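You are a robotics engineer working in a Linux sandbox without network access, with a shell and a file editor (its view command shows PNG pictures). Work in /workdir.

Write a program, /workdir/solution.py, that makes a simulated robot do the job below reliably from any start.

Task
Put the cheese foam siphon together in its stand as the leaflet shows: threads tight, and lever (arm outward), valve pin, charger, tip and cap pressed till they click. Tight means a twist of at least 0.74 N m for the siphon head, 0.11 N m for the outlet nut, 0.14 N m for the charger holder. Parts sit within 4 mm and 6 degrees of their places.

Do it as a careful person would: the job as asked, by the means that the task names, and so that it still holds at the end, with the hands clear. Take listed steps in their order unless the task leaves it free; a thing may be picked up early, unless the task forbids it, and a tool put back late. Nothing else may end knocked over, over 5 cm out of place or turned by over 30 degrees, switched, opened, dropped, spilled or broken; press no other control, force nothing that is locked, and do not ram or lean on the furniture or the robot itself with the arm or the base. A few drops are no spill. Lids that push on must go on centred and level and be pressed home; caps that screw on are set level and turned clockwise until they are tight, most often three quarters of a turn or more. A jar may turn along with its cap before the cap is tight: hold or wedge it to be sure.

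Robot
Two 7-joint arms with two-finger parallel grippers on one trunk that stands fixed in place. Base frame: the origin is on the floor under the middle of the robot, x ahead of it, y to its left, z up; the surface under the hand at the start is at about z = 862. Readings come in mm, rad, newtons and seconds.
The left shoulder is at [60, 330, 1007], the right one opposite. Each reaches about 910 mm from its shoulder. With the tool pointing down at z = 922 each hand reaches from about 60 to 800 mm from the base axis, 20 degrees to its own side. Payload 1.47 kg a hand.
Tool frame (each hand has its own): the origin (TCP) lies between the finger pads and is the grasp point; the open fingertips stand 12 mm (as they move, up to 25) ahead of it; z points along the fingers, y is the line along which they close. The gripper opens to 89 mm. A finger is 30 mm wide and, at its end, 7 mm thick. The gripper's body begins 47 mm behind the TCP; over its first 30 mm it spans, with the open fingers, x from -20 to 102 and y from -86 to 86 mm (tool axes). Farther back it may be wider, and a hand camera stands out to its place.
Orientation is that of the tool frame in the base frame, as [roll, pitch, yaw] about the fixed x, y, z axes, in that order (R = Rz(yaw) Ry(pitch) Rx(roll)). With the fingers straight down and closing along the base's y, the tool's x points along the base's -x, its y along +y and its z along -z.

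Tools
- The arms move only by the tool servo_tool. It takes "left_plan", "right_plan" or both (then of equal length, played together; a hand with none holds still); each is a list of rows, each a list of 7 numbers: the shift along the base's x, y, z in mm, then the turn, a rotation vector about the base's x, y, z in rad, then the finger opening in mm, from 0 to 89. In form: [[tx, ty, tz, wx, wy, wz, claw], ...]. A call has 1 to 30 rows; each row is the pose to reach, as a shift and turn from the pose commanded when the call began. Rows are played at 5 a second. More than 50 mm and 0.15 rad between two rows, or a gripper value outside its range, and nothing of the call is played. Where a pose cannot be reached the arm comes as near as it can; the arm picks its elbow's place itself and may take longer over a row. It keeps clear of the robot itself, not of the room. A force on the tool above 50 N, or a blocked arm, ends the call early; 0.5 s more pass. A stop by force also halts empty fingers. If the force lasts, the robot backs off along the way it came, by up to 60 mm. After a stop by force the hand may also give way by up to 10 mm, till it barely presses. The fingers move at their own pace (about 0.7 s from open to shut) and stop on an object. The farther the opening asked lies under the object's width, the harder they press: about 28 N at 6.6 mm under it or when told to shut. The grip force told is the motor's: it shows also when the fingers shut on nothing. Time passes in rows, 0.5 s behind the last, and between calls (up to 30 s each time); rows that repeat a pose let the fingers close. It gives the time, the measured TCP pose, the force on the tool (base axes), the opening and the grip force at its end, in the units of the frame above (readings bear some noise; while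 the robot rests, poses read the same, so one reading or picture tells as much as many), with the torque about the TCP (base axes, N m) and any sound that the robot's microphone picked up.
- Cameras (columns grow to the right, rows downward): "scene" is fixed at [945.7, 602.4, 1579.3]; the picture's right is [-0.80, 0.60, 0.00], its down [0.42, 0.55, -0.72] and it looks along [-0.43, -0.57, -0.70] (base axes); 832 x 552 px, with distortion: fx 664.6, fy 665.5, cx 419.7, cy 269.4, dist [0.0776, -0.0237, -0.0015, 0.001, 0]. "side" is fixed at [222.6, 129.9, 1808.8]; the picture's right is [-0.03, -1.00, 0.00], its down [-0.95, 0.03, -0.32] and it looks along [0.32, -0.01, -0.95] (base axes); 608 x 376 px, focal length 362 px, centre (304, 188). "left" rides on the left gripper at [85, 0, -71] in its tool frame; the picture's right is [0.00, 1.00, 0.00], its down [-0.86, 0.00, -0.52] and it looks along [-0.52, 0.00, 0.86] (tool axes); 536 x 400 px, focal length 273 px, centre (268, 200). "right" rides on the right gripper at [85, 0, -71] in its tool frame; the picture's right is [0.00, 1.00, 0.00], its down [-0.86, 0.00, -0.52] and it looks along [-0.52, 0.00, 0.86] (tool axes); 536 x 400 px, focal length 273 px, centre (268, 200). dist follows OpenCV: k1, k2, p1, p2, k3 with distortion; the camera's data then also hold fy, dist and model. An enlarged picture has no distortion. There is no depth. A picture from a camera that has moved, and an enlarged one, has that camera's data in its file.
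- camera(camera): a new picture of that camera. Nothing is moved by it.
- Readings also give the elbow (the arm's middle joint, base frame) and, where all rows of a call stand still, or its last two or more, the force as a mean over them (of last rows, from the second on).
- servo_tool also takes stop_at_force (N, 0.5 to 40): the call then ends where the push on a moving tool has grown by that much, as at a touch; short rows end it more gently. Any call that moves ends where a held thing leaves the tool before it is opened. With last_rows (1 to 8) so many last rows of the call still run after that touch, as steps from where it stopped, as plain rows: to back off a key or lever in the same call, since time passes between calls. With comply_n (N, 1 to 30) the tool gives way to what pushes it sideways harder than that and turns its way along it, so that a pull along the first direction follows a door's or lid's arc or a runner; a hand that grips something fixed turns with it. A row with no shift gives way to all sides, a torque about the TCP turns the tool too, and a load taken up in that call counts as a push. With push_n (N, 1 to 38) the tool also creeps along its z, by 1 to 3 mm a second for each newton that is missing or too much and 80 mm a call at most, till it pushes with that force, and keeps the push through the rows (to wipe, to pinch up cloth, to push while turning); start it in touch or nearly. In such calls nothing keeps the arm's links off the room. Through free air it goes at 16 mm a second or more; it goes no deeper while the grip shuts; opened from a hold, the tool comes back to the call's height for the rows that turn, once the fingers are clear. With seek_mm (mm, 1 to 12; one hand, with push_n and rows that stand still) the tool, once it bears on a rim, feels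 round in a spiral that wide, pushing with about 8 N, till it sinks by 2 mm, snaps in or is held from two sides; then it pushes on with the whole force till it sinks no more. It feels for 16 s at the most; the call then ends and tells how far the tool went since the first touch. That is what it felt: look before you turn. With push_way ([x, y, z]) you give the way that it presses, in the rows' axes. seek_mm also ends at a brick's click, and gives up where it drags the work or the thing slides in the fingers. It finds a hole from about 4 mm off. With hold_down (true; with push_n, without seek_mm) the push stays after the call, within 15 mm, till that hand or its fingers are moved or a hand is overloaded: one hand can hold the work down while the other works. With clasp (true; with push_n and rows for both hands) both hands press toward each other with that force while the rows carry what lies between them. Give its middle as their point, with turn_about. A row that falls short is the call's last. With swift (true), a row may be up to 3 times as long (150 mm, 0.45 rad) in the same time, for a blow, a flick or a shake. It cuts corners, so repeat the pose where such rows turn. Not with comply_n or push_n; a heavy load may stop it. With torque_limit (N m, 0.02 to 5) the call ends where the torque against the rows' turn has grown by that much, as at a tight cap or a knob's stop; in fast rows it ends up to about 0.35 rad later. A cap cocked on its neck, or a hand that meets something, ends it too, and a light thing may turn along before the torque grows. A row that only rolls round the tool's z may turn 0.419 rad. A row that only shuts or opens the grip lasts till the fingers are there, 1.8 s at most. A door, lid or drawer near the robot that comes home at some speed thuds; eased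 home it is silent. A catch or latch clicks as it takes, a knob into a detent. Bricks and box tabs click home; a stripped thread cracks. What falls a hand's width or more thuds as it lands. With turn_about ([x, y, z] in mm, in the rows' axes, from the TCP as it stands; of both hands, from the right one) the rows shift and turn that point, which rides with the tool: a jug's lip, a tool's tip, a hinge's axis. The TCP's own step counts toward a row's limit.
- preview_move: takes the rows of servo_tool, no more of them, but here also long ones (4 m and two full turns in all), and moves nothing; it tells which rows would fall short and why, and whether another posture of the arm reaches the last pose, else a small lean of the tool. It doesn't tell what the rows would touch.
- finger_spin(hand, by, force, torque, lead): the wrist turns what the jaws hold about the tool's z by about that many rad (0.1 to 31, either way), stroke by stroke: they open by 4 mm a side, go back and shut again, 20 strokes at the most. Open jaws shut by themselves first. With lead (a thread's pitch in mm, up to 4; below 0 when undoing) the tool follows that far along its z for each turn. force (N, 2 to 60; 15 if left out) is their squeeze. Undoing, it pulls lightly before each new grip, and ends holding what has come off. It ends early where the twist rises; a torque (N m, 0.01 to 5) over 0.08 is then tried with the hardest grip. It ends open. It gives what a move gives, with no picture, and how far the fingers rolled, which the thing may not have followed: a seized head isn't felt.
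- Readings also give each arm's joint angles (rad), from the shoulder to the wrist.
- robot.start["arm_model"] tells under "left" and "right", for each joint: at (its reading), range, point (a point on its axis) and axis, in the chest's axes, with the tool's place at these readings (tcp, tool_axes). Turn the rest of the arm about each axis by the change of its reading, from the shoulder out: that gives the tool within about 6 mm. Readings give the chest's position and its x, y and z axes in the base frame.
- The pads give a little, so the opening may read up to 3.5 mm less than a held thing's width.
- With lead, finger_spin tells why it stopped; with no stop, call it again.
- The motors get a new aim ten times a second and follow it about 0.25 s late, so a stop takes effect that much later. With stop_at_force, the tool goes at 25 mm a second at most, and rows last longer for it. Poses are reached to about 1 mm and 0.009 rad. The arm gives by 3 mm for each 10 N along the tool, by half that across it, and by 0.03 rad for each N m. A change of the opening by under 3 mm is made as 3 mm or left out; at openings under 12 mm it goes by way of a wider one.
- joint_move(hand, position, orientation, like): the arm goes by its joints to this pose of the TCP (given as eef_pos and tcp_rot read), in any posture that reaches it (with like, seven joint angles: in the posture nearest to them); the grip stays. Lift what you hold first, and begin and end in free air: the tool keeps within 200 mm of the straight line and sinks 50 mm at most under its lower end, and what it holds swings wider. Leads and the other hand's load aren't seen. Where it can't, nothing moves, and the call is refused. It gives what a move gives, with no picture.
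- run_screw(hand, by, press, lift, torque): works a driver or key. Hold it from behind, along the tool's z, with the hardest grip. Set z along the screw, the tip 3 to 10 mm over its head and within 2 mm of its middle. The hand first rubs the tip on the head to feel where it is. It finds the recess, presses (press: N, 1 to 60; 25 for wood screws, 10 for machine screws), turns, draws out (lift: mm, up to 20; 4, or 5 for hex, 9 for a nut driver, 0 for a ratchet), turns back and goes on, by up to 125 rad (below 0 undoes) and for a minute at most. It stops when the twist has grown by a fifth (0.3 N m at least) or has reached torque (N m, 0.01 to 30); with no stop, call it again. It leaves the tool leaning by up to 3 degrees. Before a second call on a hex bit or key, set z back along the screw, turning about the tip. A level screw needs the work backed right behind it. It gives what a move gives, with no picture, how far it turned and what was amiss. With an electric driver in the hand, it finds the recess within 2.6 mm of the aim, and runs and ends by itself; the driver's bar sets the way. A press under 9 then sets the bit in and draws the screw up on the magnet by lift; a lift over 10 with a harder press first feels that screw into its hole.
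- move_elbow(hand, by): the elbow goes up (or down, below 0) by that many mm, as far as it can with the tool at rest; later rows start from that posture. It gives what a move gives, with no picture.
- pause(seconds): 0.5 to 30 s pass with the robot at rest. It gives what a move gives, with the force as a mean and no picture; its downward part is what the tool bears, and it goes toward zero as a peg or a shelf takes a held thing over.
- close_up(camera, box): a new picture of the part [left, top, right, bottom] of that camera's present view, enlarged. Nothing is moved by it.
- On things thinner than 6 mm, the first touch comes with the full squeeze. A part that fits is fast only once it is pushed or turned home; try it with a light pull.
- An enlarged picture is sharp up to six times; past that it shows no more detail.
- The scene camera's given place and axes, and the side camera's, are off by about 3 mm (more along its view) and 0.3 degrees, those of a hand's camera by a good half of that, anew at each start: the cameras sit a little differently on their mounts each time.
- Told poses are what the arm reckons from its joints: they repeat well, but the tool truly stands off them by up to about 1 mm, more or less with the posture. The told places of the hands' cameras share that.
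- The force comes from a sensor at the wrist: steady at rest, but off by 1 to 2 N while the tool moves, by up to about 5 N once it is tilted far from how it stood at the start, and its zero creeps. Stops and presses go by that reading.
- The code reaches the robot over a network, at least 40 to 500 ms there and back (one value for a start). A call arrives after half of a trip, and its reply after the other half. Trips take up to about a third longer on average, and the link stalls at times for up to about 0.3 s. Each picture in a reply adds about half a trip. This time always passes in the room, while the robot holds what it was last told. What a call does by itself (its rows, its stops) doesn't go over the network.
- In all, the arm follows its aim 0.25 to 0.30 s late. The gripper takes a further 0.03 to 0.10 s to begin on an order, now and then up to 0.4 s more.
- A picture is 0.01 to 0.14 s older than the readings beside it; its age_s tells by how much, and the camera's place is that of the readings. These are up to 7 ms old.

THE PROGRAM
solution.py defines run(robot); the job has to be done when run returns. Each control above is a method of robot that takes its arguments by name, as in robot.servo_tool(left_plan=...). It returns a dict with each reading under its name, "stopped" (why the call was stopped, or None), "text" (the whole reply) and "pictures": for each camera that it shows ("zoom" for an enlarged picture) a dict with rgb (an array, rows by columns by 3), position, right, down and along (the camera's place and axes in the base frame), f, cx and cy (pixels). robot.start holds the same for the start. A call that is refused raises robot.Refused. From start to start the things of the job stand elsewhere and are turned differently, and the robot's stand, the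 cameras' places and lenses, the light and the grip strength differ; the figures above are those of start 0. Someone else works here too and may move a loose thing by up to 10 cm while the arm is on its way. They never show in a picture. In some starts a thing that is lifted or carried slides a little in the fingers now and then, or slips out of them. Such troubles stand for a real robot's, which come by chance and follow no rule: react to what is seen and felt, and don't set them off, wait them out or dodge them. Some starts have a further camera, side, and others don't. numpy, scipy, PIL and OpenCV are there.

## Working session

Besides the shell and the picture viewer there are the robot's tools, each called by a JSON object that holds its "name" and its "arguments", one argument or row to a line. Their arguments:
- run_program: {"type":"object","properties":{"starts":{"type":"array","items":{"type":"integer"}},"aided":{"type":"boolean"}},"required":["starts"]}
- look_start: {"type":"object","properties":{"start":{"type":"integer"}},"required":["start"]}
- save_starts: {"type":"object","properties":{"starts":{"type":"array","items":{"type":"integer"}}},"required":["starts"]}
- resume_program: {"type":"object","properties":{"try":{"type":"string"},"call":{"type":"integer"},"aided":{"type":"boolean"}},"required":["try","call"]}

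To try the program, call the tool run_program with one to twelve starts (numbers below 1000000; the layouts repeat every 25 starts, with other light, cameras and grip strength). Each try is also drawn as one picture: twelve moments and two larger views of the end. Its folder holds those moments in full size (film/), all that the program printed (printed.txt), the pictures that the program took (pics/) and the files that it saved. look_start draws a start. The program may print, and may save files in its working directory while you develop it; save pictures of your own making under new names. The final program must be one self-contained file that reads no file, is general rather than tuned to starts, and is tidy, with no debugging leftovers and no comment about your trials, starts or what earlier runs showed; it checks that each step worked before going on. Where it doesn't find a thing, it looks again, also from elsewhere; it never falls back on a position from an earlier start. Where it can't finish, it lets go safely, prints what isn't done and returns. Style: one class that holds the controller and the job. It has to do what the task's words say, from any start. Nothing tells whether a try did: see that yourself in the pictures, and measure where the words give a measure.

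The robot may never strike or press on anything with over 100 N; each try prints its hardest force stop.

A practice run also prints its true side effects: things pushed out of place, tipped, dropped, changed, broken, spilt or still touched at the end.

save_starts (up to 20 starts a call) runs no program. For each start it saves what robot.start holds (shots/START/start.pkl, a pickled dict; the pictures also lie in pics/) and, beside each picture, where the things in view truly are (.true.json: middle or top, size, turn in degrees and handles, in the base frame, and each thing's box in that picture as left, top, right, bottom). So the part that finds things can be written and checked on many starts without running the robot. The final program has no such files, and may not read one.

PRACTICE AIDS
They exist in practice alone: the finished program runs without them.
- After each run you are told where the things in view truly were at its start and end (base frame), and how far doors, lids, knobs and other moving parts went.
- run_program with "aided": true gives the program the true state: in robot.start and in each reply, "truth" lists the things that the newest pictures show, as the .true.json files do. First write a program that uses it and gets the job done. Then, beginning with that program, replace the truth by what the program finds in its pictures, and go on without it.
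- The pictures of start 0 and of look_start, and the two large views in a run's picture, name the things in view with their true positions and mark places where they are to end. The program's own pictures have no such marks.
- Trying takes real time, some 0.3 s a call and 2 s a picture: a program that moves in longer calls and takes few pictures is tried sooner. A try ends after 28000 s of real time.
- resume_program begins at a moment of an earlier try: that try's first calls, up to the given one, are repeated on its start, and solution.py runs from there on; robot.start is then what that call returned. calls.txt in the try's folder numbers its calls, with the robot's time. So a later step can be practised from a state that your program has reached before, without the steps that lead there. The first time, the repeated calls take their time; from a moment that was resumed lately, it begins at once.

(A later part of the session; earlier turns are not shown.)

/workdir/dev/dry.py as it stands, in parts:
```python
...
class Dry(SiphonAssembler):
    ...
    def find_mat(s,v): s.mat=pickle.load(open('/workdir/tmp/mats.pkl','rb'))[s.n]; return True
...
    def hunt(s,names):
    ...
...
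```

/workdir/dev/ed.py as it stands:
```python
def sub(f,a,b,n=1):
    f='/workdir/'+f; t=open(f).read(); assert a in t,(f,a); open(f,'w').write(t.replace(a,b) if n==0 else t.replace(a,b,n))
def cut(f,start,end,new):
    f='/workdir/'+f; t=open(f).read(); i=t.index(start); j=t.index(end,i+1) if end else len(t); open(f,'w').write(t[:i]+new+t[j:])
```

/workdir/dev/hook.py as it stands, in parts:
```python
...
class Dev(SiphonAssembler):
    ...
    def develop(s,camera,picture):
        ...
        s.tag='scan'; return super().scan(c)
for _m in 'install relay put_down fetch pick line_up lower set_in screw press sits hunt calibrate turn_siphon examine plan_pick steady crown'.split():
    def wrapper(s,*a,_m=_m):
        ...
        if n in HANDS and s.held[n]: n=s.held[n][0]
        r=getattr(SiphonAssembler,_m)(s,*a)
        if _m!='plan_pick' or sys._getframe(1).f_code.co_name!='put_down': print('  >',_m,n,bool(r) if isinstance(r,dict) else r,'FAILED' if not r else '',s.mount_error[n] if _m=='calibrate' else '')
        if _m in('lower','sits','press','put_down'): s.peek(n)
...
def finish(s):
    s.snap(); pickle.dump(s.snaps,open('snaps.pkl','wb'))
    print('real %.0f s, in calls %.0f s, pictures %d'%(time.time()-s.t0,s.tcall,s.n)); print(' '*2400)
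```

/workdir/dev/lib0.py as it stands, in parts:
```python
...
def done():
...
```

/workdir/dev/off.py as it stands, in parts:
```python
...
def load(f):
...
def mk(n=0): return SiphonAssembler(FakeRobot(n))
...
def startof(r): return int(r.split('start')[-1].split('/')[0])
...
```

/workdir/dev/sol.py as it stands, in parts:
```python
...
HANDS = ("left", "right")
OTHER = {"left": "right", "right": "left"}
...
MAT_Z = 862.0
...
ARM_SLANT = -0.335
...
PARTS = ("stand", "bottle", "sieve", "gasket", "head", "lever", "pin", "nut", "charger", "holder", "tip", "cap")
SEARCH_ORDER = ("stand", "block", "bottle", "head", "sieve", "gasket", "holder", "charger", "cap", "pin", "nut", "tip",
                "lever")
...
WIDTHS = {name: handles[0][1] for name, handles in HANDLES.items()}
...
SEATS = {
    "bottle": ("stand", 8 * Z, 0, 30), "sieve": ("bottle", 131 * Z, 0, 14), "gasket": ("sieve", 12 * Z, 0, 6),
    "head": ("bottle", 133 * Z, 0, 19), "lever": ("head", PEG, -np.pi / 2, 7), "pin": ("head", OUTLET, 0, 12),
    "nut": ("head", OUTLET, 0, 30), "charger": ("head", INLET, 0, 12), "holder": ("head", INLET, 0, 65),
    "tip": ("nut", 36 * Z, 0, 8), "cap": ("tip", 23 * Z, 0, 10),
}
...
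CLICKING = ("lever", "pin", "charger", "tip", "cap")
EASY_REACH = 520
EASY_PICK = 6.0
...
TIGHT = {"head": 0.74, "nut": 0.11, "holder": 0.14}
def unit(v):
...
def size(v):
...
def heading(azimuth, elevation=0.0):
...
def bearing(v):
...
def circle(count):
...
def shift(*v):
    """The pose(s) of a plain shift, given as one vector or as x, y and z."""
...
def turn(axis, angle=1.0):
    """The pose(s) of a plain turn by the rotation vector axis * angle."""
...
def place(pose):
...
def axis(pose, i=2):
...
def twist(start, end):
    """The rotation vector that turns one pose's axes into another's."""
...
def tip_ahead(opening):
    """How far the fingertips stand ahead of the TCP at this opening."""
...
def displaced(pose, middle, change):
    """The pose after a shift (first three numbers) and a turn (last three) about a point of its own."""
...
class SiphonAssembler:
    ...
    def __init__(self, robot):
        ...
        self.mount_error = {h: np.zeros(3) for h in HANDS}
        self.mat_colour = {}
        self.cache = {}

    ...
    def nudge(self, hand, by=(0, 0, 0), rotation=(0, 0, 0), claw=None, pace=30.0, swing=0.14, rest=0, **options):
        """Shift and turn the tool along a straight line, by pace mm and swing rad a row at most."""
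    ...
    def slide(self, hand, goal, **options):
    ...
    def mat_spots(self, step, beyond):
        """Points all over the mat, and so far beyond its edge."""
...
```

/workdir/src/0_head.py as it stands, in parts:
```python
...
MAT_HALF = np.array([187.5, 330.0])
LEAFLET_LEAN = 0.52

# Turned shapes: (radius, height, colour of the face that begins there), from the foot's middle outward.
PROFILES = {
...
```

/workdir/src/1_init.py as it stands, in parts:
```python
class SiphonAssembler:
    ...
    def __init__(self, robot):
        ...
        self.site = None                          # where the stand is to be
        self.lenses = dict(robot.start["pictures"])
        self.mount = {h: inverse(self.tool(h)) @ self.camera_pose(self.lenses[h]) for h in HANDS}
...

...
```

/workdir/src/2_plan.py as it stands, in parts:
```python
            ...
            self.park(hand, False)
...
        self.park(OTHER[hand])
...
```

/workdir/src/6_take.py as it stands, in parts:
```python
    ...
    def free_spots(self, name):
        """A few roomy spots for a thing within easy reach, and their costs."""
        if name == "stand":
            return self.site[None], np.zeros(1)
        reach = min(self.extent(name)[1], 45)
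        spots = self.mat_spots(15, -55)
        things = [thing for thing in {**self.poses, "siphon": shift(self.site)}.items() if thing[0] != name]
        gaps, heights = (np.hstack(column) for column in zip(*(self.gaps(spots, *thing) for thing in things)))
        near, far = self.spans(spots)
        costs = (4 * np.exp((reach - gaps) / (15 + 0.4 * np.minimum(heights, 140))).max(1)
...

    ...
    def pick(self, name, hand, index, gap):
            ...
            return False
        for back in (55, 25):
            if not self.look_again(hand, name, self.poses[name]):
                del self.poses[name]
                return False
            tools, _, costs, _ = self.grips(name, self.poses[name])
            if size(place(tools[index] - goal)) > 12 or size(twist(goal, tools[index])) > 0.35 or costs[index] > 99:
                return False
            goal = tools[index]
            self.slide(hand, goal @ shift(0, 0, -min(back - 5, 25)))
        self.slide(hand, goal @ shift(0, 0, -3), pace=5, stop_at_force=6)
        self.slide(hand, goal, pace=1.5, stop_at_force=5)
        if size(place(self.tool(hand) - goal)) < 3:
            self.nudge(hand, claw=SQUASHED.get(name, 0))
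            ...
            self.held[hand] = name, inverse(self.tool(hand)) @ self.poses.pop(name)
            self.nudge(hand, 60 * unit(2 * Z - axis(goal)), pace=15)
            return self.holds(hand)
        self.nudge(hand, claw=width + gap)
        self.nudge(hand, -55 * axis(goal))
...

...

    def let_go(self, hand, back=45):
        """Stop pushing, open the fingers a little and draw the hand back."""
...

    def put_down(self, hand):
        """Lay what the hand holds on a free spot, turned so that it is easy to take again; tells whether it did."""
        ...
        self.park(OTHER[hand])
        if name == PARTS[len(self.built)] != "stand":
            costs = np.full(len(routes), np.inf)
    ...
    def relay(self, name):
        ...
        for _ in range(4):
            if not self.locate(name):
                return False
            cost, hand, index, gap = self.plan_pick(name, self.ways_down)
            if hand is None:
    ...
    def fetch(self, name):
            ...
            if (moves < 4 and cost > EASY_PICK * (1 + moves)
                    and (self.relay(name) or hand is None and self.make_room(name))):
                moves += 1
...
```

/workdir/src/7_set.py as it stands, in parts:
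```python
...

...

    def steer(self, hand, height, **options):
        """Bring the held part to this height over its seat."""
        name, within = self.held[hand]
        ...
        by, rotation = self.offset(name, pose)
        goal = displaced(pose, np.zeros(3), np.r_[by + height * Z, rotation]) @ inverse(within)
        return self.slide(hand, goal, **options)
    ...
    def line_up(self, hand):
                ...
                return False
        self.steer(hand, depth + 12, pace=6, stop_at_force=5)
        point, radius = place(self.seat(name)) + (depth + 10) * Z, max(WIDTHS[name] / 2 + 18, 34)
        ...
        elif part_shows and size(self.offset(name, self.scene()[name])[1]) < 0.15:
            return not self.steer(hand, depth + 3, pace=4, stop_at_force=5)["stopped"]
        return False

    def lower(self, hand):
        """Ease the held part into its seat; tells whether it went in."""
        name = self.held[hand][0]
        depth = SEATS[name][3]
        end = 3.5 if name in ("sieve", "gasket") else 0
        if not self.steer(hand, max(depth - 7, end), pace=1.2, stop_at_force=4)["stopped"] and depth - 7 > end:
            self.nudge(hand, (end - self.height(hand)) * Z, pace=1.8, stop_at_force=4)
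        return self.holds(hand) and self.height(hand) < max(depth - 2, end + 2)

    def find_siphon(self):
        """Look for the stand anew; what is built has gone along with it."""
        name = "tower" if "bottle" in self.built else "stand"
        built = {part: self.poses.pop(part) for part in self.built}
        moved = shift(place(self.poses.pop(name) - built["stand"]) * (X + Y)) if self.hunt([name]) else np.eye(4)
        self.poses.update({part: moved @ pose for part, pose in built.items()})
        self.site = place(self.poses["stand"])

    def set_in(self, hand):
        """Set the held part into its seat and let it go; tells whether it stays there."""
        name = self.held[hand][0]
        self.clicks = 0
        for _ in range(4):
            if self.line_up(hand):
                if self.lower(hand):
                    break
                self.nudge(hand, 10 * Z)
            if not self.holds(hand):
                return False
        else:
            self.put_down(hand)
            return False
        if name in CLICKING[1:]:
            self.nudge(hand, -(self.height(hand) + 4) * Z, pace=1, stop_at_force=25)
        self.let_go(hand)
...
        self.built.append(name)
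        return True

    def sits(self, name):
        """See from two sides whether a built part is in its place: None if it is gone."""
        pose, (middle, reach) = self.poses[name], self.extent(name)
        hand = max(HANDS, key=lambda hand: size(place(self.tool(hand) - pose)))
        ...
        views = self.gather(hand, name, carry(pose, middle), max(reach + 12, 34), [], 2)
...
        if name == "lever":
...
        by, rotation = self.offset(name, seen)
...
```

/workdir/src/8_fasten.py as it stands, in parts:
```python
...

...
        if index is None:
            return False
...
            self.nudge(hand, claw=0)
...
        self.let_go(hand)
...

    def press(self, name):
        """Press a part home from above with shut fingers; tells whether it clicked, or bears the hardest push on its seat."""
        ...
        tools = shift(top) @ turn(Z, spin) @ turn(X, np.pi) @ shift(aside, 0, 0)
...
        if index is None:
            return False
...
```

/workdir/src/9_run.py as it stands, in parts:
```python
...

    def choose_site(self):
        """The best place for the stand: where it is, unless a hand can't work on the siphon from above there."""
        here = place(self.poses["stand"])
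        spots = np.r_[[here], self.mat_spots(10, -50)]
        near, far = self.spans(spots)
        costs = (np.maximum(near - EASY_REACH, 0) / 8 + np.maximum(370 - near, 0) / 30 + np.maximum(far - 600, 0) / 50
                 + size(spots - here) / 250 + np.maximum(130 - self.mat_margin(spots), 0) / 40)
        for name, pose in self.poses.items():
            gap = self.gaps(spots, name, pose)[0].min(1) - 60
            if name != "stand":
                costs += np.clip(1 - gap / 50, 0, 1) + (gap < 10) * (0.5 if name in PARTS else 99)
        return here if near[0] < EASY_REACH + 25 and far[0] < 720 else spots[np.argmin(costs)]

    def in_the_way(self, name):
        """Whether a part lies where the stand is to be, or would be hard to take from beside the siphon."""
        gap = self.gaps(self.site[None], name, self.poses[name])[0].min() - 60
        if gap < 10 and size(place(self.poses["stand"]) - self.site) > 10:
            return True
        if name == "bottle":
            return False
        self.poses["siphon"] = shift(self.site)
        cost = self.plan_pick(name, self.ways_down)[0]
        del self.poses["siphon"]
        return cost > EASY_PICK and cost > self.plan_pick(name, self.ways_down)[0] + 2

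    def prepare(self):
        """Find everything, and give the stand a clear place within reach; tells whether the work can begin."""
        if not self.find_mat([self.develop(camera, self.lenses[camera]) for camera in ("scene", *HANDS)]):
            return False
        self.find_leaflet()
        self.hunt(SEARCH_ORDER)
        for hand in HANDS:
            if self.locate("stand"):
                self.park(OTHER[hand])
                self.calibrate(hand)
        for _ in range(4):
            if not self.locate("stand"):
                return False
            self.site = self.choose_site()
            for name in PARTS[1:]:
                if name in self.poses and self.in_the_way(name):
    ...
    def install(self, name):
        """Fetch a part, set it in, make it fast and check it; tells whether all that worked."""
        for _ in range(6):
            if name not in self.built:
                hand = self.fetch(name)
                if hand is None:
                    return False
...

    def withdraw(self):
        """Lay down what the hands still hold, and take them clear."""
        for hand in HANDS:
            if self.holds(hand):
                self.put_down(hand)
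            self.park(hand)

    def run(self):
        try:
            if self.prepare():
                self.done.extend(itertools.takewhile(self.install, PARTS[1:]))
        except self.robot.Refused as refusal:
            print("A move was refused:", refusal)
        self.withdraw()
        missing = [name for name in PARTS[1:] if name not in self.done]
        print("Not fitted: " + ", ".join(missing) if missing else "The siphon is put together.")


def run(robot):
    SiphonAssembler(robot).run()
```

```bash
cd /workdir && python3 - <<'E'
import sys; sys.path.insert(0,'dev')
from ed import *
sub('src/8_fasten.py','''    def press(self, name):''','''    def straighten_lever(self):
        """Swing the lever's arm outward, between fingers that come from above; tells whether it is seen to stay so."""
        grips = shift(28.5, 0, tip_ahead(8) - 6) @ turn(Z, circle(2)) @ turn(X, np.pi)
        start, goal = self.poses["lever"] @ grips, self.seat("lever") @ grips
        hand, index = self.bring(np.stack([shift(45 * Z) @ start, start, goal], 1), 26, ignore=("lever",), room=0)
        if index is None:
            return False
        if not self.slide(hand, start[index], pace=5, stop_at_force=5)["stopped"]:
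            self.nudge(hand, claw=0)
            self.slide(hand, goal[index], pace=2, swing=0.07, torque_limit=0.5)
        self.let_go(hand)
        self.poses["lever"] = self.seat("lever")
        return self.sits("lever")

    def press(self, name):''')
sub('src/8_fasten.py','''        routes = shift(0, 0, (45, 0)) @ tools[:, None]
        options = {"costs": abs(aside) / 30, "opening": 0, "ignore": (name,), "room": 1}
        hand = min(HANDS, key=lambda hand: self.effort(hand, routes, **options))
        self.park(OTHER[hand])
        self.nudge(hand, claw=0)
        index = self.reach(hand, routes, **options)
''','''        hand, index = self.bring(shift(0, 0, (45, 0)) @ tools[:, None], 0, costs=abs(aside) / 30, ignore=(name,), room=1)
''')
open('src/2_plan.py','a').write('''    def bring(self, routes, opening, **options):
        """Bring the hand that suits them better to the best of the routes; returns the hand and what reach returns."""
        hand = min(HANDS, key=lambda hand: self.effort(hand, routes, opening=opening, **options))
        self.park(OTHER[hand])
        self.nudge(hand, claw=opening)
        return hand, self.reach(hand, routes, **options)

''')
sub('src/7_set.py','''        seen, shown = self.measure(name, pose, np.diag([1, 1, 3, 0.04, 0.04, 0.05]), views)
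        by, rotation = self.offset(name, seen)
        self.poses[name] = displaced(seen, np.zeros(3), np.r_[by, rotation])
        return bool(size(by) < 3.5 and size(rotation) < 0.1) if shown[1] else None
''','''        spread = np.diag([1, 1, 3, 0.04, 0.04, 0.08])
        if name == "lever":
            pose = max(pose @ turn(Z, np.arange(-9, 10) * 0.14),
                       key=lambda guess: sum(self.sight(view, {name: guess}, spread)["score"] for view in views))
        seen, shown = self.measure(name, pose, spread, views)
        by, rotation = self.offset(name, seen)
        self.poses[name] = self.seated(name, seen)
        return bool(size(by) < 3.5 and size(rotation) < 0.09) if shown[1] else None
''')
sub('src/7_set.py','''        self.poses[name] = shift(place(self.seat(name))) @ turn(Z, bearing(axis(self.poses[name], 0)))
''','''        self.poses[name] = self.seated(name, self.poses[name])
''')
sub('src/7_set.py','''    def steer(self''','''    def seated(self, name, pose):
        """A part's pose on its seat, turned about the upright as in this pose."""
        return shift(place(self.seat(name))) @ turn(Z, bearing(axis(pose, 0)))

    def steer(self''')
E
tail -c 300 src/2_plan.py | head -0; grep -n -B3 "def bring" src/2_plan.py
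cat > dev/e9.py <<'E'
def run(robot):
    s=Dev.resumed(robot)
    try:
        print(s.sits('lever'), s.offset('lever',s.poses['lever']))
        print(s.straighten_lever()); s.peek('lever','head','bottle')
    except Exception: traceback.print_exc(file=sys.stdout)
    finish(s)
E
dev/mk e9 019_start34 333
```

```text
275-        if self.reach(hand, tools, abs(angle - 0.5 * side), load=self.held[hand]) is None and insist:
276-            self.park(OTHER[hand], False)
277-            self.park(hand, False)
278:    def bring(self, routes, opening, **options):
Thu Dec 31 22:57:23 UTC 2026
```

{"name": "resume_program", "arguments": {
  "try": "019_start34",
  "call": 333,
  "aided": true
}}

```text
start 34: the program ran to its end; ended at 573 s after 21 calls; force stops 0; side effects: none; picture: runs/020_start34/film.png
truly, at the start (base frame, mm): siphon stand middle [603.0, -80.0, 881.0], turned 37.0 degrees; siphon bottle middle [671.0, -176.0, 934.0], turned 137.0 degrees; neck sieve middle [538.0, 12.0, 871.0], turned -112.0 degrees; head gasket middle [797.0, 8.0, 867.0], turned -166.0 degrees; siphon head middle [721.0, 164.0, 884.0], turned -44.0 degrees; siphon lever middle [449.0, -268.0, 868.0], turned -54.0 degrees; brass valve pin middle [368.0, -106.0, 866.0], turned 159.0 degrees; outlet nut middle [477.0, -51.0, 873.0], turned 45.0 degrees; gas charger middle [508.0, -159.0, 871.0], turned 177.0 degrees; charger holder middle [613.0, 83.0, 875.0], turned -79.0 degrees; foam tip middle [782.0, -108.0, 871.0], turned 80.0 degrees; tip cap middle [369.0, -198.0, 871.0], turned -32.0 degrees; small drying block middle [547.0, -264.0, 878.0], turned -135.0 degrees
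truly, at the end (base frame, mm): siphon stand middle [475.0, -143.0, 881.0], turned 37.0 degrees; siphon bottle middle [474.0, -142.0, 942.0], turned 174.0 degrees; neck sieve middle [475.0, -142.0, 1010.0], turned -104.0 degrees; head gasket middle [474.0, -143.0, 1018.0], turned 176.0 degrees; siphon head middle [474.0, -142.0, 1025.0], turned 108.0 degrees; siphon lever middle [507.0, -141.0, 1031.0], turned 79.0 degrees; brass valve pin middle [368.0, -106.0, 866.0], turned 159.0 degrees; outlet nut middle [477.0, -51.0, 873.0], turned 45.0 degrees; gas charger middle [340.0, -165.0, 871.0], turned -30.0 degrees; charger holder middle [613.0, 83.0, 875.0], turned -79.0 degrees; foam tip middle [431.0, -69.0, 872.0], turned -30.0 degrees; tip cap middle [369.0, -198.0, 871.0], turned -32.0 degrees; small drying block middle [547.0, -264.0, 878.0], turned -135.0 degrees; leaflet middle [857.0, -287.0, 983.0], turned -141.0 degrees
ttle [474.0, -142.0, 942.0] yaw 174.0 tilt 0 [870.0, 1015.0]
real 43 s, in calls 37 s, pictures 76
```

```bash
cd /workdir; grep -v "jm \[" runs/020_start34/printed.txt | tr -s ' ' | cut -c1-260 | head -30
```

```text
#335 t542 observe<gather r 0,0,0 r0.00 c89 -> 367.8,-497.6,1157 F -0.1,-0.3,0.2 M 0.04,-0.02,0 w88.8 g0 (2s)
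 measure lever [73, 74] score 0.61 part moved [-0.29 -0.54 0.21] [-0. 0.01 0.06] siphon moved [-0.58 -1.04 0.39] [-0.] offset [0.08 0.04 0.11] [ 0. -0.01 0.5 ] err [ 0.2 2.1 -1.2] tilt 0/0 err [0.5 1.8 0.1] tilt 0/0 [0.6 0.62] [0.67 0.71]
 > sits lever False FAILED 
 truth lever [507.0, -155.0, 1031.0] yaw 56.0 tilt 0 [1016.0, 1046.0]
False (array([0., 0., 0.]), array([-0. , -0. , 0.5]))
#341 t550 bring<straighten_lever r 0,0,0 r0.00 c26 -> 461.3,-127.5,1125.2 F 0.4,-0.3,0.4 M 0.01,0.08,0.03 w26 g0 (1s)
#343 t555 straighten_lever<run r -0.1,0.6,-45.3 r0.00 c26 stop=5 -> 521,-161.9,1054.3 F -0.4,-0.2,0 M 0.02,-0.06,0 w26 g0 (2s)
#344 t557 straighten_lever<run r 0,0,0 r0.00 c0 -> 520.9,-161.1,1054.4 F 0,-2.2,2.4 M -0.02,-0.02,0.03 w8.5 g28 (3s)
 MOVED lever [507.0, -153.0, 1031.0] [509.0, -145.0, 1031.0] tilt 2 call 345
#345 t560 straighten_lever<run r 4.5,12.6,-0.3 r0.50 c0 torq=0.5 -> 525.2,-147.4,1054.4 F -0.4,1.3,2.9 M 0.16,0.04,-0.16 w8.5 g28 (5s)
#346 t560 let_go<straighten_lever r 0,0,0 r0.00 c20 -> 524.9,-148.6,1052.8 F -0.2,-0.3,0 M 0.04,-0.02,-0.01 w19.2 g0 (2s)
#347 t562 let_go<straighten_lever r -0.1,0,45 r0.00 c20 -> 524.8,-148.8,1098.5 F -0.4,-0.3,0.3 M 0.05,-0.06,-0.01 w19.2 g0 (2s)
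 measure lever [75, 76] score 0.10 part moved [0. 0. 0.] [ 0. 0. -0.] siphon moved [ 0.39 2.4 -0.27] [0.] offset [ 0.42 2.43 -0.29] [-0. 0. 0.14] err [ 2.1 -7.8 -1. ] tilt 0/0 err [ 2.9 3.1 -0.1] tilt 0/0 [0.4 0.18] [0.18 0.03]
 > sits lever None FAILED 
 truth lever [507.0, -141.0, 1031.0] yaw 79.0 tilt 0 [1016.0, 1046.0]
None
 truth lever [507.0, -141.0, 1031.0] yaw 79.0 tilt 0 [1016.0, 1046.0]
 truth head [474.0, -142.0, 1025.0] yaw 108.0 tilt 0 [1003.0, 1047.0]
 truth bottle [474.0, -142.0, 942.0] yaw 174.0 tilt 0 [870.0, 1015.0]
real 43 s, in calls 37 s, pictures 76
 
```

```bash
cd /workdir && python3 - <<'E'
import sys; sys.path.insert(0,'dev')
from ed import *
sub('src/2_plan.py','''            self.park(hand, False)
    def bring''','''            self.park(hand, False)

    def bring''')
cut('src/8_fasten.py','    def straighten_lever','    def press','''    def point_lever(self):
        """See whether the loose lever's arm points outward, and swing it there if not; tells whether it does."""
        grips = shift(28.5, 0, tip_ahead(8) - 5) @ turn(Z, circle(2)) @ turn(X, np.pi)
        for allowed in (0.05, 0.06, 0.08):
            if self.sits("lever") is None:
                break
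            start, goal = self.poses["lever"] @ grips, self.seat("lever") @ grips
            if size(twist(start[0], goal[0])) < allowed:
                return True
            hand, index = self.bring(np.stack([shift(45 * Z) @ start, start, goal], 1), 26, ignore=("lever",), room=0)
            if index is None:
                break
            if not self.slide(hand, start[index], pace=5, stop_at_force=5)["stopped"]:
                self.nudge(hand, claw=0)
                self.slide(hand, goal[index], pace=2, swing=0.07, torque_limit=0.5)
            self.let_go(hand)
        return False

''')
sub('src/7_set.py','size(rotation) < 0.09) if','size(rotation) < 0.1) if')
sub('src/7_set.py','spread = np.diag([1, 1, 3, 0.04, 0.04, 0.08])','spread = np.diag([1, 1, 3, 0.05, 0.05, 0.08])')
# lowering with pecks
sub('src/7_set.py','''    def steer(self, hand, height, **options):
        """Bring the held part to this height over its seat."""''','''    def steer(self, hand, off, **options):
        """Bring the held part in line with its seat, but for this shift."""''')
sub('src/7_set.py','np.r_[by + height * Z, rotation]','np.r_[by + off, rotation]')
sub('src/7_set.py','self.steer(hand, depth + 12, pace','self.steer(hand, (depth + 12) * Z, pace')
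sub('src/7_set.py','self.steer(hand, depth + 3, pace','self.steer(hand, (depth + 3) * Z, pace')
sub('src/7_set.py','''        self.steer(hand, (depth + 12) * Z, pace=6, stop_at_force=5)
''','''        self.steer(hand, (depth + 12) * Z, pace=6, stop_at_force=5)
        if not self.holds(hand):
            return False
''')
sub('src/7_set.py','''            return not self.steer(hand, (depth + 3) * Z, pace=4, stop_at_force=5)["stopped"]
''','''            return not self.steer(hand, (depth + 3) * Z, pace=4, stop_at_force=5)["stopped"] and self.holds(hand)
''')
cut('src/7_set.py','    def lower(','    def find_siphon','''    def lower(self, hand):
        """Ease the held part into its seat, trying a little to each side if it meets the rim; tells whether it is in."""
        name = self.held[hand][0]
        end = 3.5 if name in ("sieve", "gasket") else 0
        for aside in 1.3 * np.r_[[0 * Z], heading(2 * circle(5))]:
            self.steer(hand, aside + self.height(hand) * Z, pace=1, stop_at_force=5)
            self.nudge(hand, (end - self.height(hand)) * Z, pace=1.3, stop_at_force=7 if name in CLICKING[1:] else 4)
            if not self.holds(hand):
                break
            if self.height(hand) < np.clip(SEATS[name][3] - 2.5, end + 2, 10):
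                return True
            self.nudge(hand, 4 * Z)
        return False

''')
cut('src/7_set.py','    def set_in(','    def sits','''    def set_in(self, hand):
        """Set the held part into its seat and let it go; tells whether it is there, having fallen in or not."""
        name = self.held[hand][0]
        self.clicks = 0
        for _ in range(3):
            pose = self.scene()[name]
            if self.line_up(hand) and self.lower(hand):
                if name in CLICKING[1:]:
                    self.nudge(hand, -(self.height(hand) + 4) * Z, pace=1, stop_at_force=25)
                self.let_go(hand, slip=-16 * axis(self.seat(name) @ turn(Y, ARM_SLANT)) * (name == "lever"))
                self.poses[name] = self.seated(name, self.poses[name])
                self.built.append(name)
                return True
            self.nudge(hand, 10 * Z)
            if not self.holds(hand):
                self.poses[name] = self.seated(name, pose)
                self.built.append(name)
                self.nudge(hand, 30 * Z)
                return self.sits(name) is not None
        self.nudge(hand, SEATS[name][3] * Z)
        self.put_down(hand)
        return False

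''')
sub('src/7_set.py','''whether a built part is in its place: None if it is gone."""''','''whether a built part is in its place; one that is gone gives None and is forgotten."""''')
cut('src/7_set.py','        by, rotation = self.offset(name, seen)',None,'''        if not shown[1] or max(self.likeness(view, name, seen, np.zeros((1, 3)))[0] for view in views) < 0.25:
            self.built.remove(name)
            del self.poses[name]
            return None
        by, rotation = self.offset(name, seen)
        self.poses[name] = self.seated(name, seen)
        return bool(size(by) < 3.5 and size(rotation) < 0.1)

''')
# taking
cut('src/6_take.py','        for back in (55, 25):','        if size(place(self.tool(hand) - goal)) < 3','''        if not self.look_again(hand, name, self.poses[name]):
            del self.poses[name]
            return False
        tools, _, costs, _ = self.grips(name, self.poses[name])
        if size(place(tools[index] - goal)) > 12 or size(twist(goal, tools[index])) > 0.35 or costs[index] > 99:
            return False
        goal = tools[index]
        for back, pace in ((25, 5), (3, 5), (0, 1.5)):
            if self.slide(hand, goal @ shift(0, 0, -back), pace=pace, stop_at_force=6)["stopped"]:
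                break
''')
sub('src/6_take.py','''            self.nudge(hand, 60 * unit(2 * Z - axis(goal)), pace=15)
            return self.holds(hand)
''','''            self.nudge(hand, 14 * Z if name == "stand" else 60 * unit(2 * Z - axis(goal)), pace=10)
            if self.holds(hand):
                return True
''')
cut('src/6_take.py','    def let_go(','    def put_down','''    def let_go(self, hand, back=45, slip=(0, 0, 0)):
        """Stop pushing, open the fingers a little, slip them off that way if one is given, and draw the hand back."""
        if size(place(self.tool(hand)) - self.aimed[hand]) > 2:
            self.nudge(hand, place(self.tool(hand)) - self.aimed[hand], pace=4)
        tool, width = self.tool(hand), self.opening(hand)
        if self.held[hand]:
            name, within = self.held[hand]
            self.poses[name], self.held[hand], width = tool @ within, None, max(width, WIDTHS[name])
        if np.any(slip):
            self.nudge(hand, claw=width + 6)
            self.nudge(hand, slip, pace=4, stop_at_force=4)
        self.nudge(hand, claw=width + 11)
        self.nudge(hand, -back * axis(tool), pace=15)

''')
sub('src/6_take.py','''        if name == "stand":
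            return self.site[None], np.zeros(1)
''','')
sub('src/6_take.py','''        things = [thing for thing in {**self.poses, "siphon": shift(self.site)}.items() if thing[0] != name]
''','''        things = [thing for thing in {**self.poses, "siphon": shift(self.site)}.items() if thing[0] != name]
        things += [("stand", shift(point)) for point in self.lane[1::2]]
''')
sub('src/6_take.py','''if name == PARTS[len(self.built)] != "stand":''','''if name == PARTS[len(self.built)]:''')
sub('src/6_take.py','''        for _ in range(4):
            if not self.locate(name):
                return False
            cost, hand''','''        for _ in range(6):
            if any(self.held.values()) or not self.locate(name):
                return False
            cost, hand''')
sub('src/6_take.py','''            if not self.locate(name):
                return None
''','''            if any(self.held.values()) or not self.locate(name):
                return None
''')
sub('src/6_take.py','''hand is None and self.make_room(name))):''','''hand is None and name in self.poses and self.make_room(name))):''')
sub('src/1_init.py','''        self.lenses =''','''        self.lane = []                            # points on its way there, while it isn't there yet
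        self.lenses =''')
cut('src/9_run.py','    def choose_site','    def withdraw','''    def choose_site(self):
        """Choose the stand's place: where it is, unless a hand can't work on the siphon from above there."""
        here = place(self.poses["stand"])
        spots = np.r_[[here], self.mat_spots(10, -50)]
        lanes = np.linspace(here, spots, 7)[1:]
        near, far = self.spans(spots)
        costs = (np.maximum(near - EASY_REACH, 0) / 8 + np.maximum(370 - near, 0) / 30 + np.maximum(far - 600, 0) / 50
                 + size(spots - here) / 250 + np.maximum(130 - self.mat_margin(spots), 0) / 40)
        for name, pose in self.poses.items():
            gaps = np.array([self.gaps(points, name, pose)[0].min(1) - STAND_RADIUS for points in lanes])
            if name != "stand":
                costs += np.clip(1 - gaps[-1] / 50, 0, 1) + (gaps.min(0) < 8) * (0.5 if name in PARTS else 99)
        best = 0 if near[0] < EASY_REACH + 25 and far[0] < 720 else np.argmin(costs)
        self.site, self.lane = (spots[best], lanes[:, best]) if size(spots[best] - here) > 15 else (here, [])

    def in_the_way(self, name, margin):
        """Whether a part lies this near to the stand's lane, or would be hard to take from beside the siphon."""
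        if len(self.lane) and self.gaps(self.lane, name, self.poses[name])[0].min() < STAND_RADIUS + margin:
            return True
        if name == "bottle" or size(self.middle(name) - self.site) > 330:
            return False
        self.poses["siphon"] = shift(self.site)
        cost = self.plan_pick(name, self.ways_down)[0]
        del self.poses["siphon"]
        return cost > EASY_PICK and cost > self.plan_pick(name, self.ways_down)[0] + 2

    def move_stand(self):
        """Carry the heavy stand along its lane, just clear of the mat; tells whether there was room to try."""
        tools, _, costs, _ = self.grips("stand", self.poses["stand"])
        way = self.site - place(self.poses["stand"])
        routes = shift(np.outer((0, 0, 0.33, 0.67, 1, 1), way)) @ tools[:, None] @ shift(0, 0, (-55, 0, 0, 0, 0, -45))
        plans = [(*plan, hand) for hand in HANDS
                 for plan in self.foresee(hand, routes, ("stand",), costs=costs, opening=89, room=3)[:1]]
        if not plans:
            return False
        _, index, _, hand = min(plans)
        if self.pick("stand", hand, index, 16):
            self.nudge(hand, (self.site - place(self.scene()["stand"])) * (X + Y), pace=5, stop_at_force=10)
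            self.nudge(hand, -20 * Z, pace=1.5, stop_at_force=12)
            self.let_go(hand)
            if not self.examine("stand", shift(*place(self.poses["stand"])[:2], MAT_Z)):
                del self.poses["stand"]
        return True

    def prepare(self):
        """Find everything, and give the stand a clear place within reach; tells whether the work can begin."""
        if not self.find_mat([self.develop(camera, self.lenses[camera]) for camera in ("scene", *HANDS)]):
            return False
        self.find_leaflet()
        self.hunt(SEARCH_ORDER)
        for hand in HANDS:
            if self.locate("stand"):
                self.park(OTHER[hand])
                self.calibrate(hand)
        margin = 8
        for attempt in range(8):
            if not self.locate("stand"):
                return False
            self.choose_site()
            for name in PARTS[1:]:
                if (len(self.lane) or not attempt) and name in self.poses and self.in_the_way(name, margin):
                    self.relay(name)
            if not len(self.lane):
                break
            margin += 0 if self.move_stand() else 20
        self.built, self.done, self.lane = ["stand"], ["stand"], []
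        return self.locate("stand")

    def fasten(self, name):
        """Make a part fast in the way that it needs; tells whether it is."""
        if name in TIGHT:
            return self.screw(name)
        return name not in CLICKING or self.clicks > 0 or (name != "lever" or self.point_lever()) and self.press(name)

    def install(self, name):
        """Fetch a part, set it in, make it fast and check it; tells whether all that worked."""
        for _ in range(6):
            if name not in self.built:
                hand = self.fetch(name)
                if hand is None:
                    return False
                if not self.set_in(hand):
                    continue
            fast = self.fasten(name)
            if name in self.built and self.sits(name) and fast:
                return True
        return False

''')
cut('src/9_run.py','    def withdraw','        missing =','''    def withdraw(self):
        """Lay down or let go of what the hands still hold, and take them clear."""
        for hand in HANDS:
            if self.holds(hand):
                self.put_down(hand)
            elif self.opening(hand) > 3 and self.state[hand + "_grasp_force"] > 5:
                self.let_go(hand)
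        for hand in HANDS:
            self.park(hand)

    def work(self):
        if self.prepare():
            self.done.extend(itertools.takewhile(self.install, PARTS[1:]))

    def run(self):
        for step in (self.work, self.withdraw):
            try:
                step()
            except (self.robot.Refused, LookupError, ValueError) as trouble:
                print("Broken off:", repr(trouble))
''')
sub('dev/hook.py','''        r=getattr(SiphonAssembler,_m)(s,*a)
''','''        try: r=getattr(SiphonAssembler,_m)(s,*a)
        except Exception:
            if _m=='work': traceback.print_exc(file=sys.stdout)
            raise
        if _m=='work': return
''')
sub('dev/hook.py',"'install relay","'work move_stand point_lever install relay")
sub('dev/hook.py',"print('real %.0f s, in calls %.0f s, pictures %d'%(time.time()-s.t0,s.tcall,s.n))","import resource; print('real %.0f s, in calls %.0f s, cpu %.0f s, pictures %d, %d MB'%(time.time()-s.t0,s.tcall,time.process_time(),s.n,resource.getrusage(0).ru_maxrss/1000))")
E
dev/mk e7; cat dev/dry.py; grep -h -A1 -E "lower (nut|holder|head) True" runs/01[89]*/printed.txt | grep truth | awk '{print $2,$10}' | sort | uniq -c
```

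```text
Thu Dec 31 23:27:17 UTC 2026
"""kinematic dry run of the planning on true poses"""
import sys; sys.path.insert(0,'/workdir/dev')
from off import *
from t_plan import truth
class Dry(SiphonAssembler):
    def __init__(s,n):
        super().__init__(FakeRobot(n)); s.T={k:truth_pose(k,t) for k,t in truth(n).items()}; s.out=[]; s.calls=0; s.n=n
        if os.path.exists('/workdir/tmp/poses%d.pkl'%n): s.T.update(pickle.load(open('/workdir/tmp/poses%d.pkl'%n,'rb')))
    def setq(s,h,q):
        t=s.links(h,q)[0]; s.state[h+'_joint angles']=list(q); s.state[h+'_eef_pos']=list(place(t)); s.state[h+'_tcp_rot']=angles(t)
    def command(s,c,**k):
        s.calls+=1
        if c=='joint_move': s.setq(k['hand'],np.array(k['like']))
        elif c=='servo_tool':
            h='left' if 'left_plan' in k else 'right'; t0=s.tool(h); q=s.joints(h)
            for row in k[h+'_plan'][::-1][::3][::-1]:
                goal=displaced(t0,np.zeros(3),np.array(row[:6]))
                for _ in range(8):
                    tools=s.links(h,q+np.r_[np.zeros((1,7)),1e-4*np.eye(7)])[0]
                    m=np.c_[(place(goal)-place(tools))/150,Rotation.from_matrix(goal[:3,:3]@tools[:,:3,:3].swapaxes(1,2)).as_rotvec()]
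                    if size(m[0])<1e-4: break
                    J=(m[0]-m[1:])/1e-4; q=np.clip(q+J@np.linalg.solve(J.T@J+1e-3*np.eye(6),m[0]),*s.limits[h].T)
            s.setq(h,q); f=sys._getframe(2)
            while f.f_code.co_name in('slide','steer'): f=f.f_back
            if size(place(s.tool(h)-goal))>2: s.out.append('SHORT(%s %.0f)'%(f.f_code.co_name,size(place(s.tool(h)-goal))))
            w=row[6]; g=0
            if f.f_code.co_name=='pick' and w in(0,28): w=SQUASHED.get(f.f_locals['name'],f.f_locals['width']); g=28
            elif f.f_code.co_name=='steady' and w==0: w=61; g=28
            elif s.held[h] : w=s.opening(h); g=28
            s.state[h+'_gripper_width']=w; s.state[h+'_grasp_force']=g
            if 'push_n' in k: s.clicks+=1
        return {'stopped':None,'text':''}
    def find_mat(s,v): s.mat=pickle.load(open('/workdir/tmp/mats.pkl','rb'))[s.n]; return True
    def find_leaflet(s): s.poses['leaflet']=s.T.get('leaflet',s.mat@shift(237,0,-12)@turn(Y,.52))
    def hunt(s,names):
        for k in set(names)&set(s.T): s.poses[k]=s.settled(k,s.T[k],place(s.T[k])+380*Z)
        return True
    def look_again(s,h,name,*a): return {'pose':s.poses[name]}
    def shoot(s,h,*a): return {'pose':s.tool(h)@s.mount[h]}
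    def measure(s,name,pose,spread,views):
        if len(views)<2+(name not in s.built): s.out.append('VIEWS%d'%len(views))
        return pose,[True,True]
    def reach(s,hand,routes,costs=0.0,**o):
        r=super().reach(hand,routes,costs,**o)
        if r is None:
            k=s.rank(hand,routes,costs,**o); ob=s.obstacles(hand); f=sys._getframe(1).f_code.co_name
            s.out.append('<%s %s n%d c%s>'%(f,hand[0],len(k),s.clearance(hand,np.array([s.joints(hand)]+[q[2] for q in k[:1]]),ob).round()))
            d={k:v for k,v in s.__dict__.items() if k not in('robot','cache','lenses')}
            pickle.dump((d,hand,routes,costs,o),open('/workdir/tmp/fail%d_%s.pkl'%(s.n,f),'wb'))
        return r
    def centre(s,*a): return True
    def read_turn(s,*a): return True
    def wind(s,h,name,stroke):
        if stroke!=STROKE: s.out.append('STROKE%.1f'%stroke)
        return True
    def plan_pick(s,name,onward):
        r=super().plan_pick(name,onward)
        if sys._getframe(1).f_code.co_name not in('put_down','in_the_way'):
            k=abs(s.grips(name,s.poses[name])[3][r[2]])-1 if r[1] else 37
            s.out.append('%s%s %s%.1f/%d%s'%('| ' if onward==s.ways_in else '~',name[:3],(r[1] or '-')[0],r[0],(k%75//5-7)*15+1000*(k//75),'' if r[3]==16 else '!'))
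        return r
for m in 'pick put_down line_up steady crown press screw turn_siphon calibrate make_room'.split():
    def w(s,*a,m=m):
        r=getattr(SiphonAssembler,m)(s,*a)
        if not r: s.out.append('FAIL-'+m)
        if m=='pick' and a[0]=='stand': s.out.append(str(s.site[:2].round()))
        return r
    setattr(Dry,m,w)
if __name__=='__main__':
    for n in map(int,sys.argv[1:]):
        s=Dry(n); t=time.time()
        try: s.run()
        except Exception: traceback.print_exc(-1,file=sys.stdout)
        print(n,' '.join(s.out),'calls',s.calls,'%.0fs'%(time.time()-t),flush=True)
     10 head [1010.0,
      1 head [1014.0,
      8 holder [1041.0,
      9 nut [1041.0,
```

```bash
cd /workdir && sed -i "s/'pick put_down line_up/'move_stand point_lever pick put_down line_up/; s/    def centre(s,\*a): return True/    def centre(s,*a): return True\n    def likeness(s,*a): return [1]\n    def sight(s,v,g,sp): return {'score':-size(twist(g['lever'],s.seat('lever')))}/" dev/dry.py && cat > dev/t_sits.py <<'E'
from off import *
import collections
R=collections.defaultdict(list); A=collections.defaultdict(list)
for r in sorted(glob.glob('/workdir/runs/01[89]_start*')):
    last={}
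    for f in sorted(glob.glob(r+'/v*_set*.pkl')):
        n=f.split('_set')[-1][:-4]; v=pickle.load(open(f,'rb'))
        if n in v['built']: last[n]=last.get(n,[])[-1:]+[f]
    s=mk(startof(r))
    for n,fs in last.items():
        vs=[load(f) for f in fs]; v=vs[-1]
        for name,D in((n,R),(PARTS[(PARTS.index(n)+1)%12],A)):
            if name=='stand': continue
            s.poses=dict(v['poses']); s.built=list(v['built']); s.mat=v['mat']; s.mat_colour=v['mat_colour']
            if name!=n: s.poses[name]=s.seat(name); s.built.append(name)
            seen,shown=s.measure(name,s.poses[name],np.diag([1,1,3,.05,.05,.08]),vs); by,rot=s.offset(name,seen)
            c=max(s.likeness(w,name,seen,np.zeros((1,3)))[0] for w in vs)
            D[name].append(('%.2f/%.1f/%.2f'%(c,size(by),size(rot))).replace('0.','.') if shown[1] else '-')
for n in R: print(n,*R[n]); print('    absent',*A[n])
E
cd dev && timeout 550 python3 t_sits.py
```

```text
bottle 1.00/.3/.01 .80/1.2/.00 .98/.5/.00 .96/.5/.00 .63/.3/.00 .00/1.2/.00 .97/1.0/.00 1.00/.8/.01 .99/.4/.00 .41/.4/.00 .82/.4/.00 .99/1.2/.00
    absent
sieve .94/.9/.00 .95/.5/.00 .95/.7/.00 .83/.6/.00 .86/.6/.00 .97/.9/.00 .68/1.1/.00 .93/.7/.00 .91/.4/.00 .99/.7/.00 .94/.4/.00 .94/.4/.00
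    absent .60/3.0/.09 - .52/1.3/.06 .62/3.5/.03 .44/3.3/.03 .42/3.2/.04 .58/2.9/.02 - - .18/3.0/.03 .69/3.1/.03 .73/3.1/.03
gasket .96/1.2/.01 .98/1.2/.00 .95/1.2/.00 .95/.4/.00 .94/.8/.00 .95/1.6/.00 .91/.5/.00 .97/1.2/.00 .94/.5/.00 .94/1.6/.00 .96/.4/.00
    absent .01/3.7/.00 .01/4.0/.01 .01/3.6/.02 .01/3.7/.00 .01/3.8/.02 .01/3.6/.02 .01/3.5/.00 .01/3.7/.00 .01/4.0/.00 .01/3.7/.01 .01/3.9/.01 .01/3.8/.00
head .93/.3/.01 .93/.7/.01 .88/.4/.00 .91/.6/.00 .89/.3/.00 .79/.3/.00 .95/.5/.00 .89/1.2/.00 .89/.3/.00 .88/.9/.00 .87/.6/.00
    absent - - - - - - - - - - -
lever .83/.1/.06 .68/.2/.02 .93/.0/.05 .86/.1/.01 .88/.1/.02 .59/.1/.05 .82/.1/.04 .80/.1/.01 .88/.3/.05
    absent - - - - - - - - - - -
pin .75/.2/.04 .85/.3/.02 .66/.2/.02 .75/.2/.00 .83/.3/.02 .73/.6/.01 .78/.3/.01 .79/.3/.02 .74/.5/.01
    absent - - - - - - - - -
nut .90/.3/.00 .94/.2/.00 .89/.3/.01 .87/.3/.00 .82/.3/.00 .93/.4/.01 .94/.3/.00 .89/.4/.00 .93/.4/.01
    absent - - - - - - - - -
charger .94/1.0/.02 .93/.6/.03 .90/.2/.02 .91/.3/.01 .87/.4/.01 .87/.1/.00 .92/.2/.01 .90/.5/.02 .93/.3/.01
    absent - - - - - - - - -
holder .71/.6/.00 .70/.5/.00 .70/.7/.00 .76/.2/.00 .79/.2/.00 .72/.5/.00 .71/.2/.00 .64/.5/.00
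    absent - - - - - - - - -
tip .95/.2/.03 .88/.4/.01 1.00/.9/.02 .83/1.1/.01 .95/.5/.01 .93/.3/.00 .88/.4/.01 .97/.0/.00
    absent - - - - - - - -
cap .89/.9/.00 .94/.9/.01 .82/1.3/.00 .78/1.4/.00 .91/1.0/.01 .71/1.8/.00 .94/1.4/.01 .92/1.1/.01
    absent - - - - - - - -
```

```bash
cd /workdir && dev/dryall 0 1 2 3 4 5 6 7 8 9 10 11 12 13 14 15 16 17 18 19
```

```text
Traceback (most recent call last):
  File "/workdir/dev/soldev.py", line 1806, in choose_site
    gaps = np.array([self.gaps(points, name, pose)[0].min(1) - STAND_RADIUS for points in lanes])
                                                               ^^^^^^^^^^^^
NameError: name 'STAND_RADIUS' is not defined
0  calls 11 2s
Traceback (most recent call last):
  File "/workdir/dev/soldev.py", line 1806, in choose_site
    gaps = np.array([self.gaps(points, name, pose)[0].min(1) - STAND_RADIUS for points in lanes])
                                                               ^^^^^^^^^^^^
NameError: name 'STAND_RADIUS' is not defined
1  calls 13 2s
Traceback (most recent call last):
  File "/workdir/dev/soldev.py", line 1806, in choose_site
    gaps = np.array([self.gaps(points, name, pose)[0].min(1) - STAND_RADIUS for points in lanes])
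                                                               ^^^^^^^^^^^^
NameError: name 'STAND_RADIUS' is not defined
2  calls 12 2s
Traceback (most recent call last):
  File "/workdir/dev/soldev.py", line 1806, in choose_site
    gaps = np.array([self.gaps(points, name, pose)[0].min(1) - STAND_RADIUS for points in lanes])
                                                               ^^^^^^^^^^^^
NameError: name 'STAND_RADIUS' is not defined
3  calls 12 2s
Traceback (most recent call last):
  File "/workdir/dev/soldev.py", line 1806, in choose_site
    gaps = np.array([self.gaps(points, name, pose)[0].min(1) - STAND_RADIUS for points in lanes])
                                                               ^^^^^^^^^^^^
NameError: name 'STAND_RADIUS' is not defined
4  calls 10 2s
Traceback (most recent call last):
  File "/workdir/dev/soldev.py", line 1806, in choose_site
    gaps = np.array([self.gaps(points, name, pose)[0].min(1) - STAND_RADIUS for points in lanes])
                                                               ^^^^^^^^^^^^
NameError: name 'STAND_RADIUS' is not defined
5  calls 11 2s
Traceback (most recent call last):
  File "/workdir/dev/soldev.py", line 1806, in choose_site
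    gaps = np.array([self.gaps(points, name, pose)[0].min(1) - STAND_RADIUS for points in lanes])
                                                               ^^^^^^^^^^^^
NameError: name 'STAND_RADIUS' is not defined
6  calls 10 2s
Traceback (most recent call last):
  File "/workdir/dev/soldev.py", line 1806, in choose_site
    gaps = np.array([self.gaps(points, name, pose)[0].min(1) - STAND_RADIUS for points in lanes])
                                                               ^^^^^^^^^^^^
NameError: name 'STAND_RADIUS' is not defined
7  calls 10 1s
Traceback (most recent call last):
  File "/workdir/dev/soldev.py", line 1806, in choose_site
    gaps = np.array([self.gaps(points, name, pose)[0].min(1) - STAND_RADIUS for points in lanes])
                                                               ^^^^^^^^^^^^
NameError: name 'STAND_RADIUS' is not defined
8  calls 11 1s
Traceback (most recent call last):
  File "/workdir/dev/soldev.py", line 1806, in choose_site
    gaps = np.array([self.gaps(points, name, pose)[0].min(1) - STAND_RADIUS for points in lanes])
                                                               ^^^^^^^^^^^^
NameError: name 'STAND_RADIUS' is not defined
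9  calls 11 1s
Traceback (most recent call last):
  File "/workdir/dev/soldev.py", line 1806, in choose_site
    gaps = np.array([self.gaps(points, name, pose)[0].min(1) - STAND_RADIUS for points in lanes])
                                                               ^^^^^^^^^^^^
NameError: name 'STAND_RADIUS' is not defined
10  calls 12 2s
Traceback (most recent call last):
  File "/workdir/dev/soldev.py", line 1806, in choose_site
    gaps = np.array([self.gaps(points, name, pose)[0].min(1) - STAND_RADIUS for points in lanes])
                                                               ^^^^^^^^^^^^
NameError: name 'STAND_RADIUS' is not defined
11  calls 10 1s
Traceback (most recent call last):
  File "/workdir/dev/soldev.py", line 1806, in choose_site
    gaps = np.array([self.gaps(points, name, pose)[0].min(1) - STAND_RADIUS for points in lanes])
                                                               ^^^^^^^^^^^^
NameError: name 'STAND_RADIUS' is not defined
12  calls 12 2s
Traceback (most recent call last):
  File "/workdir/dev/soldev.py", line 1806, in choose_site
    gaps = np.array([self.gaps(points, name, pose)[0].min(1) - STAND_RADIUS for points in lanes])
                                                               ^^^^^^^^^^^^
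NameError: name 'STAND_RADIUS' is not defined
13  calls 10 2s
Traceback (most recent call last):
  File "/workdir/dev/soldev.py", line 1806, in choose_site
    gaps = np.array([self.gaps(points, name, pose)[0].min(1) - STAND_RADIUS for points in lanes])
                                                               ^^^^^^^^^^^^
NameError: name 'STAND_RADIUS' is not defined
15  calls 12 1s
Traceback (most recent call last):
  File "/workdir/dev/soldev.py", line 1806, in choose_site
    gaps = np.array([self.gaps(points, name, pose)[0].min(1) - STAND_RADIUS for points in lanes])
                                                               ^^^^^^^^^^^^
NameError: name 'STAND_RADIUS' is not defined
14  calls 12 2s
Traceback (most recent call last):
  File "/workdir/dev/soldev.py", line 1806, in choose_site
    gaps = np.array([self.gaps(points, name, pose)[0].min(1) - STAND_RADIUS for points in lanes])
                                                               ^^^^^^^^^^^^
NameError: name 'STAND_RADIUS' is not defined
17  calls 10 1s
Traceback (most recent call last):
  File "/workdir/dev/soldev.py", line 1806, in choose_site
    gaps = np.array([self.gaps(points, name, pose)[0].min(1) - STAND_RADIUS for points in lanes])
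                                                               ^^^^^^^^^^^^
NameError: name 'STAND_RADIUS' is not defined
16  calls 12 2s
Traceback (most recent call last):
  File "/workdir/dev/soldev.py", line 1806, in choose_site
    gaps = np.array([self.gaps(points, name, pose)[0].min(1) - STAND_RADIUS for points in lanes])
                                                               ^^^^^^^^^^^^
NameError: name 'STAND_RADIUS' is not defined
18  calls 11 2s
Traceback (most recent call last):
  File "/workdir/dev/soldev.py", line 1806, in choose_site
    gaps = np.array([self.gaps(points, name, pose)[0].min(1) - STAND_RADIUS for points in lanes])
                                                               ^^^^^^^^^^^^
NameError: name 'STAND_RADIUS' is not defined
19  calls 10 2s
```

```bash
cd /workdir && python3 - <<'E'
import sys; sys.path.insert(0,'dev')
from ed import *
sub('src/0_head.py','LEAFLET_LEAN = 0.52\n','LEAFLET_LEAN = 0.52\nSTAND_RADIUS = 60\n')
cut('src/7_set.py','        if not shown[1] or max(self.likeness',None,'''        by, rotation = self.offset(name, seen)
        if not shown[1] or by[2] > 2.6:
            self.built.remove(name)
            del self.poses[name]
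            return None
        self.poses[name] = self.seated(name, seen)
        return bool(size(by) < 3.5 and size(rotation) < 0.1)

    def fell_in(self, name):
        """See whether a part that is missing has fallen into its seat."""
        self.poses[name] = self.seat(name)
        self.built.append(name)
        return self.sits(name) is not None

''')
sub('src/7_set.py','''            pose = self.scene()[name]
            if self.line_up''','''            if self.line_up''')
sub('src/7_set.py','''                self.poses[name] = self.seated(name, pose)
                self.built.append(name)
                self.nudge(hand, 30 * Z)
                return self.sits(name) is not None
''','''                self.nudge(hand, 30 * Z)
                return self.fell_in(name)
''')
sub('src/9_run.py','''                if hand is None:
                    return False
                if not self.set_in(hand):
                    continue
''','''                if hand is None and (name in self.scene() or not self.fell_in(name)):
                    return False
                if hand and not self.set_in(hand):
                    continue
''')
E
dev/mk; python3 -m pyflakes solution.py 2>&1 | head; timeout 570 dev/dryall 0 1 2 3 4 5 6 7 8 9 10 11 12 13 14 15 16 17 18 19 | head -40
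```

```text
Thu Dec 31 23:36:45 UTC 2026
python3.13: No module named pyflakes
```

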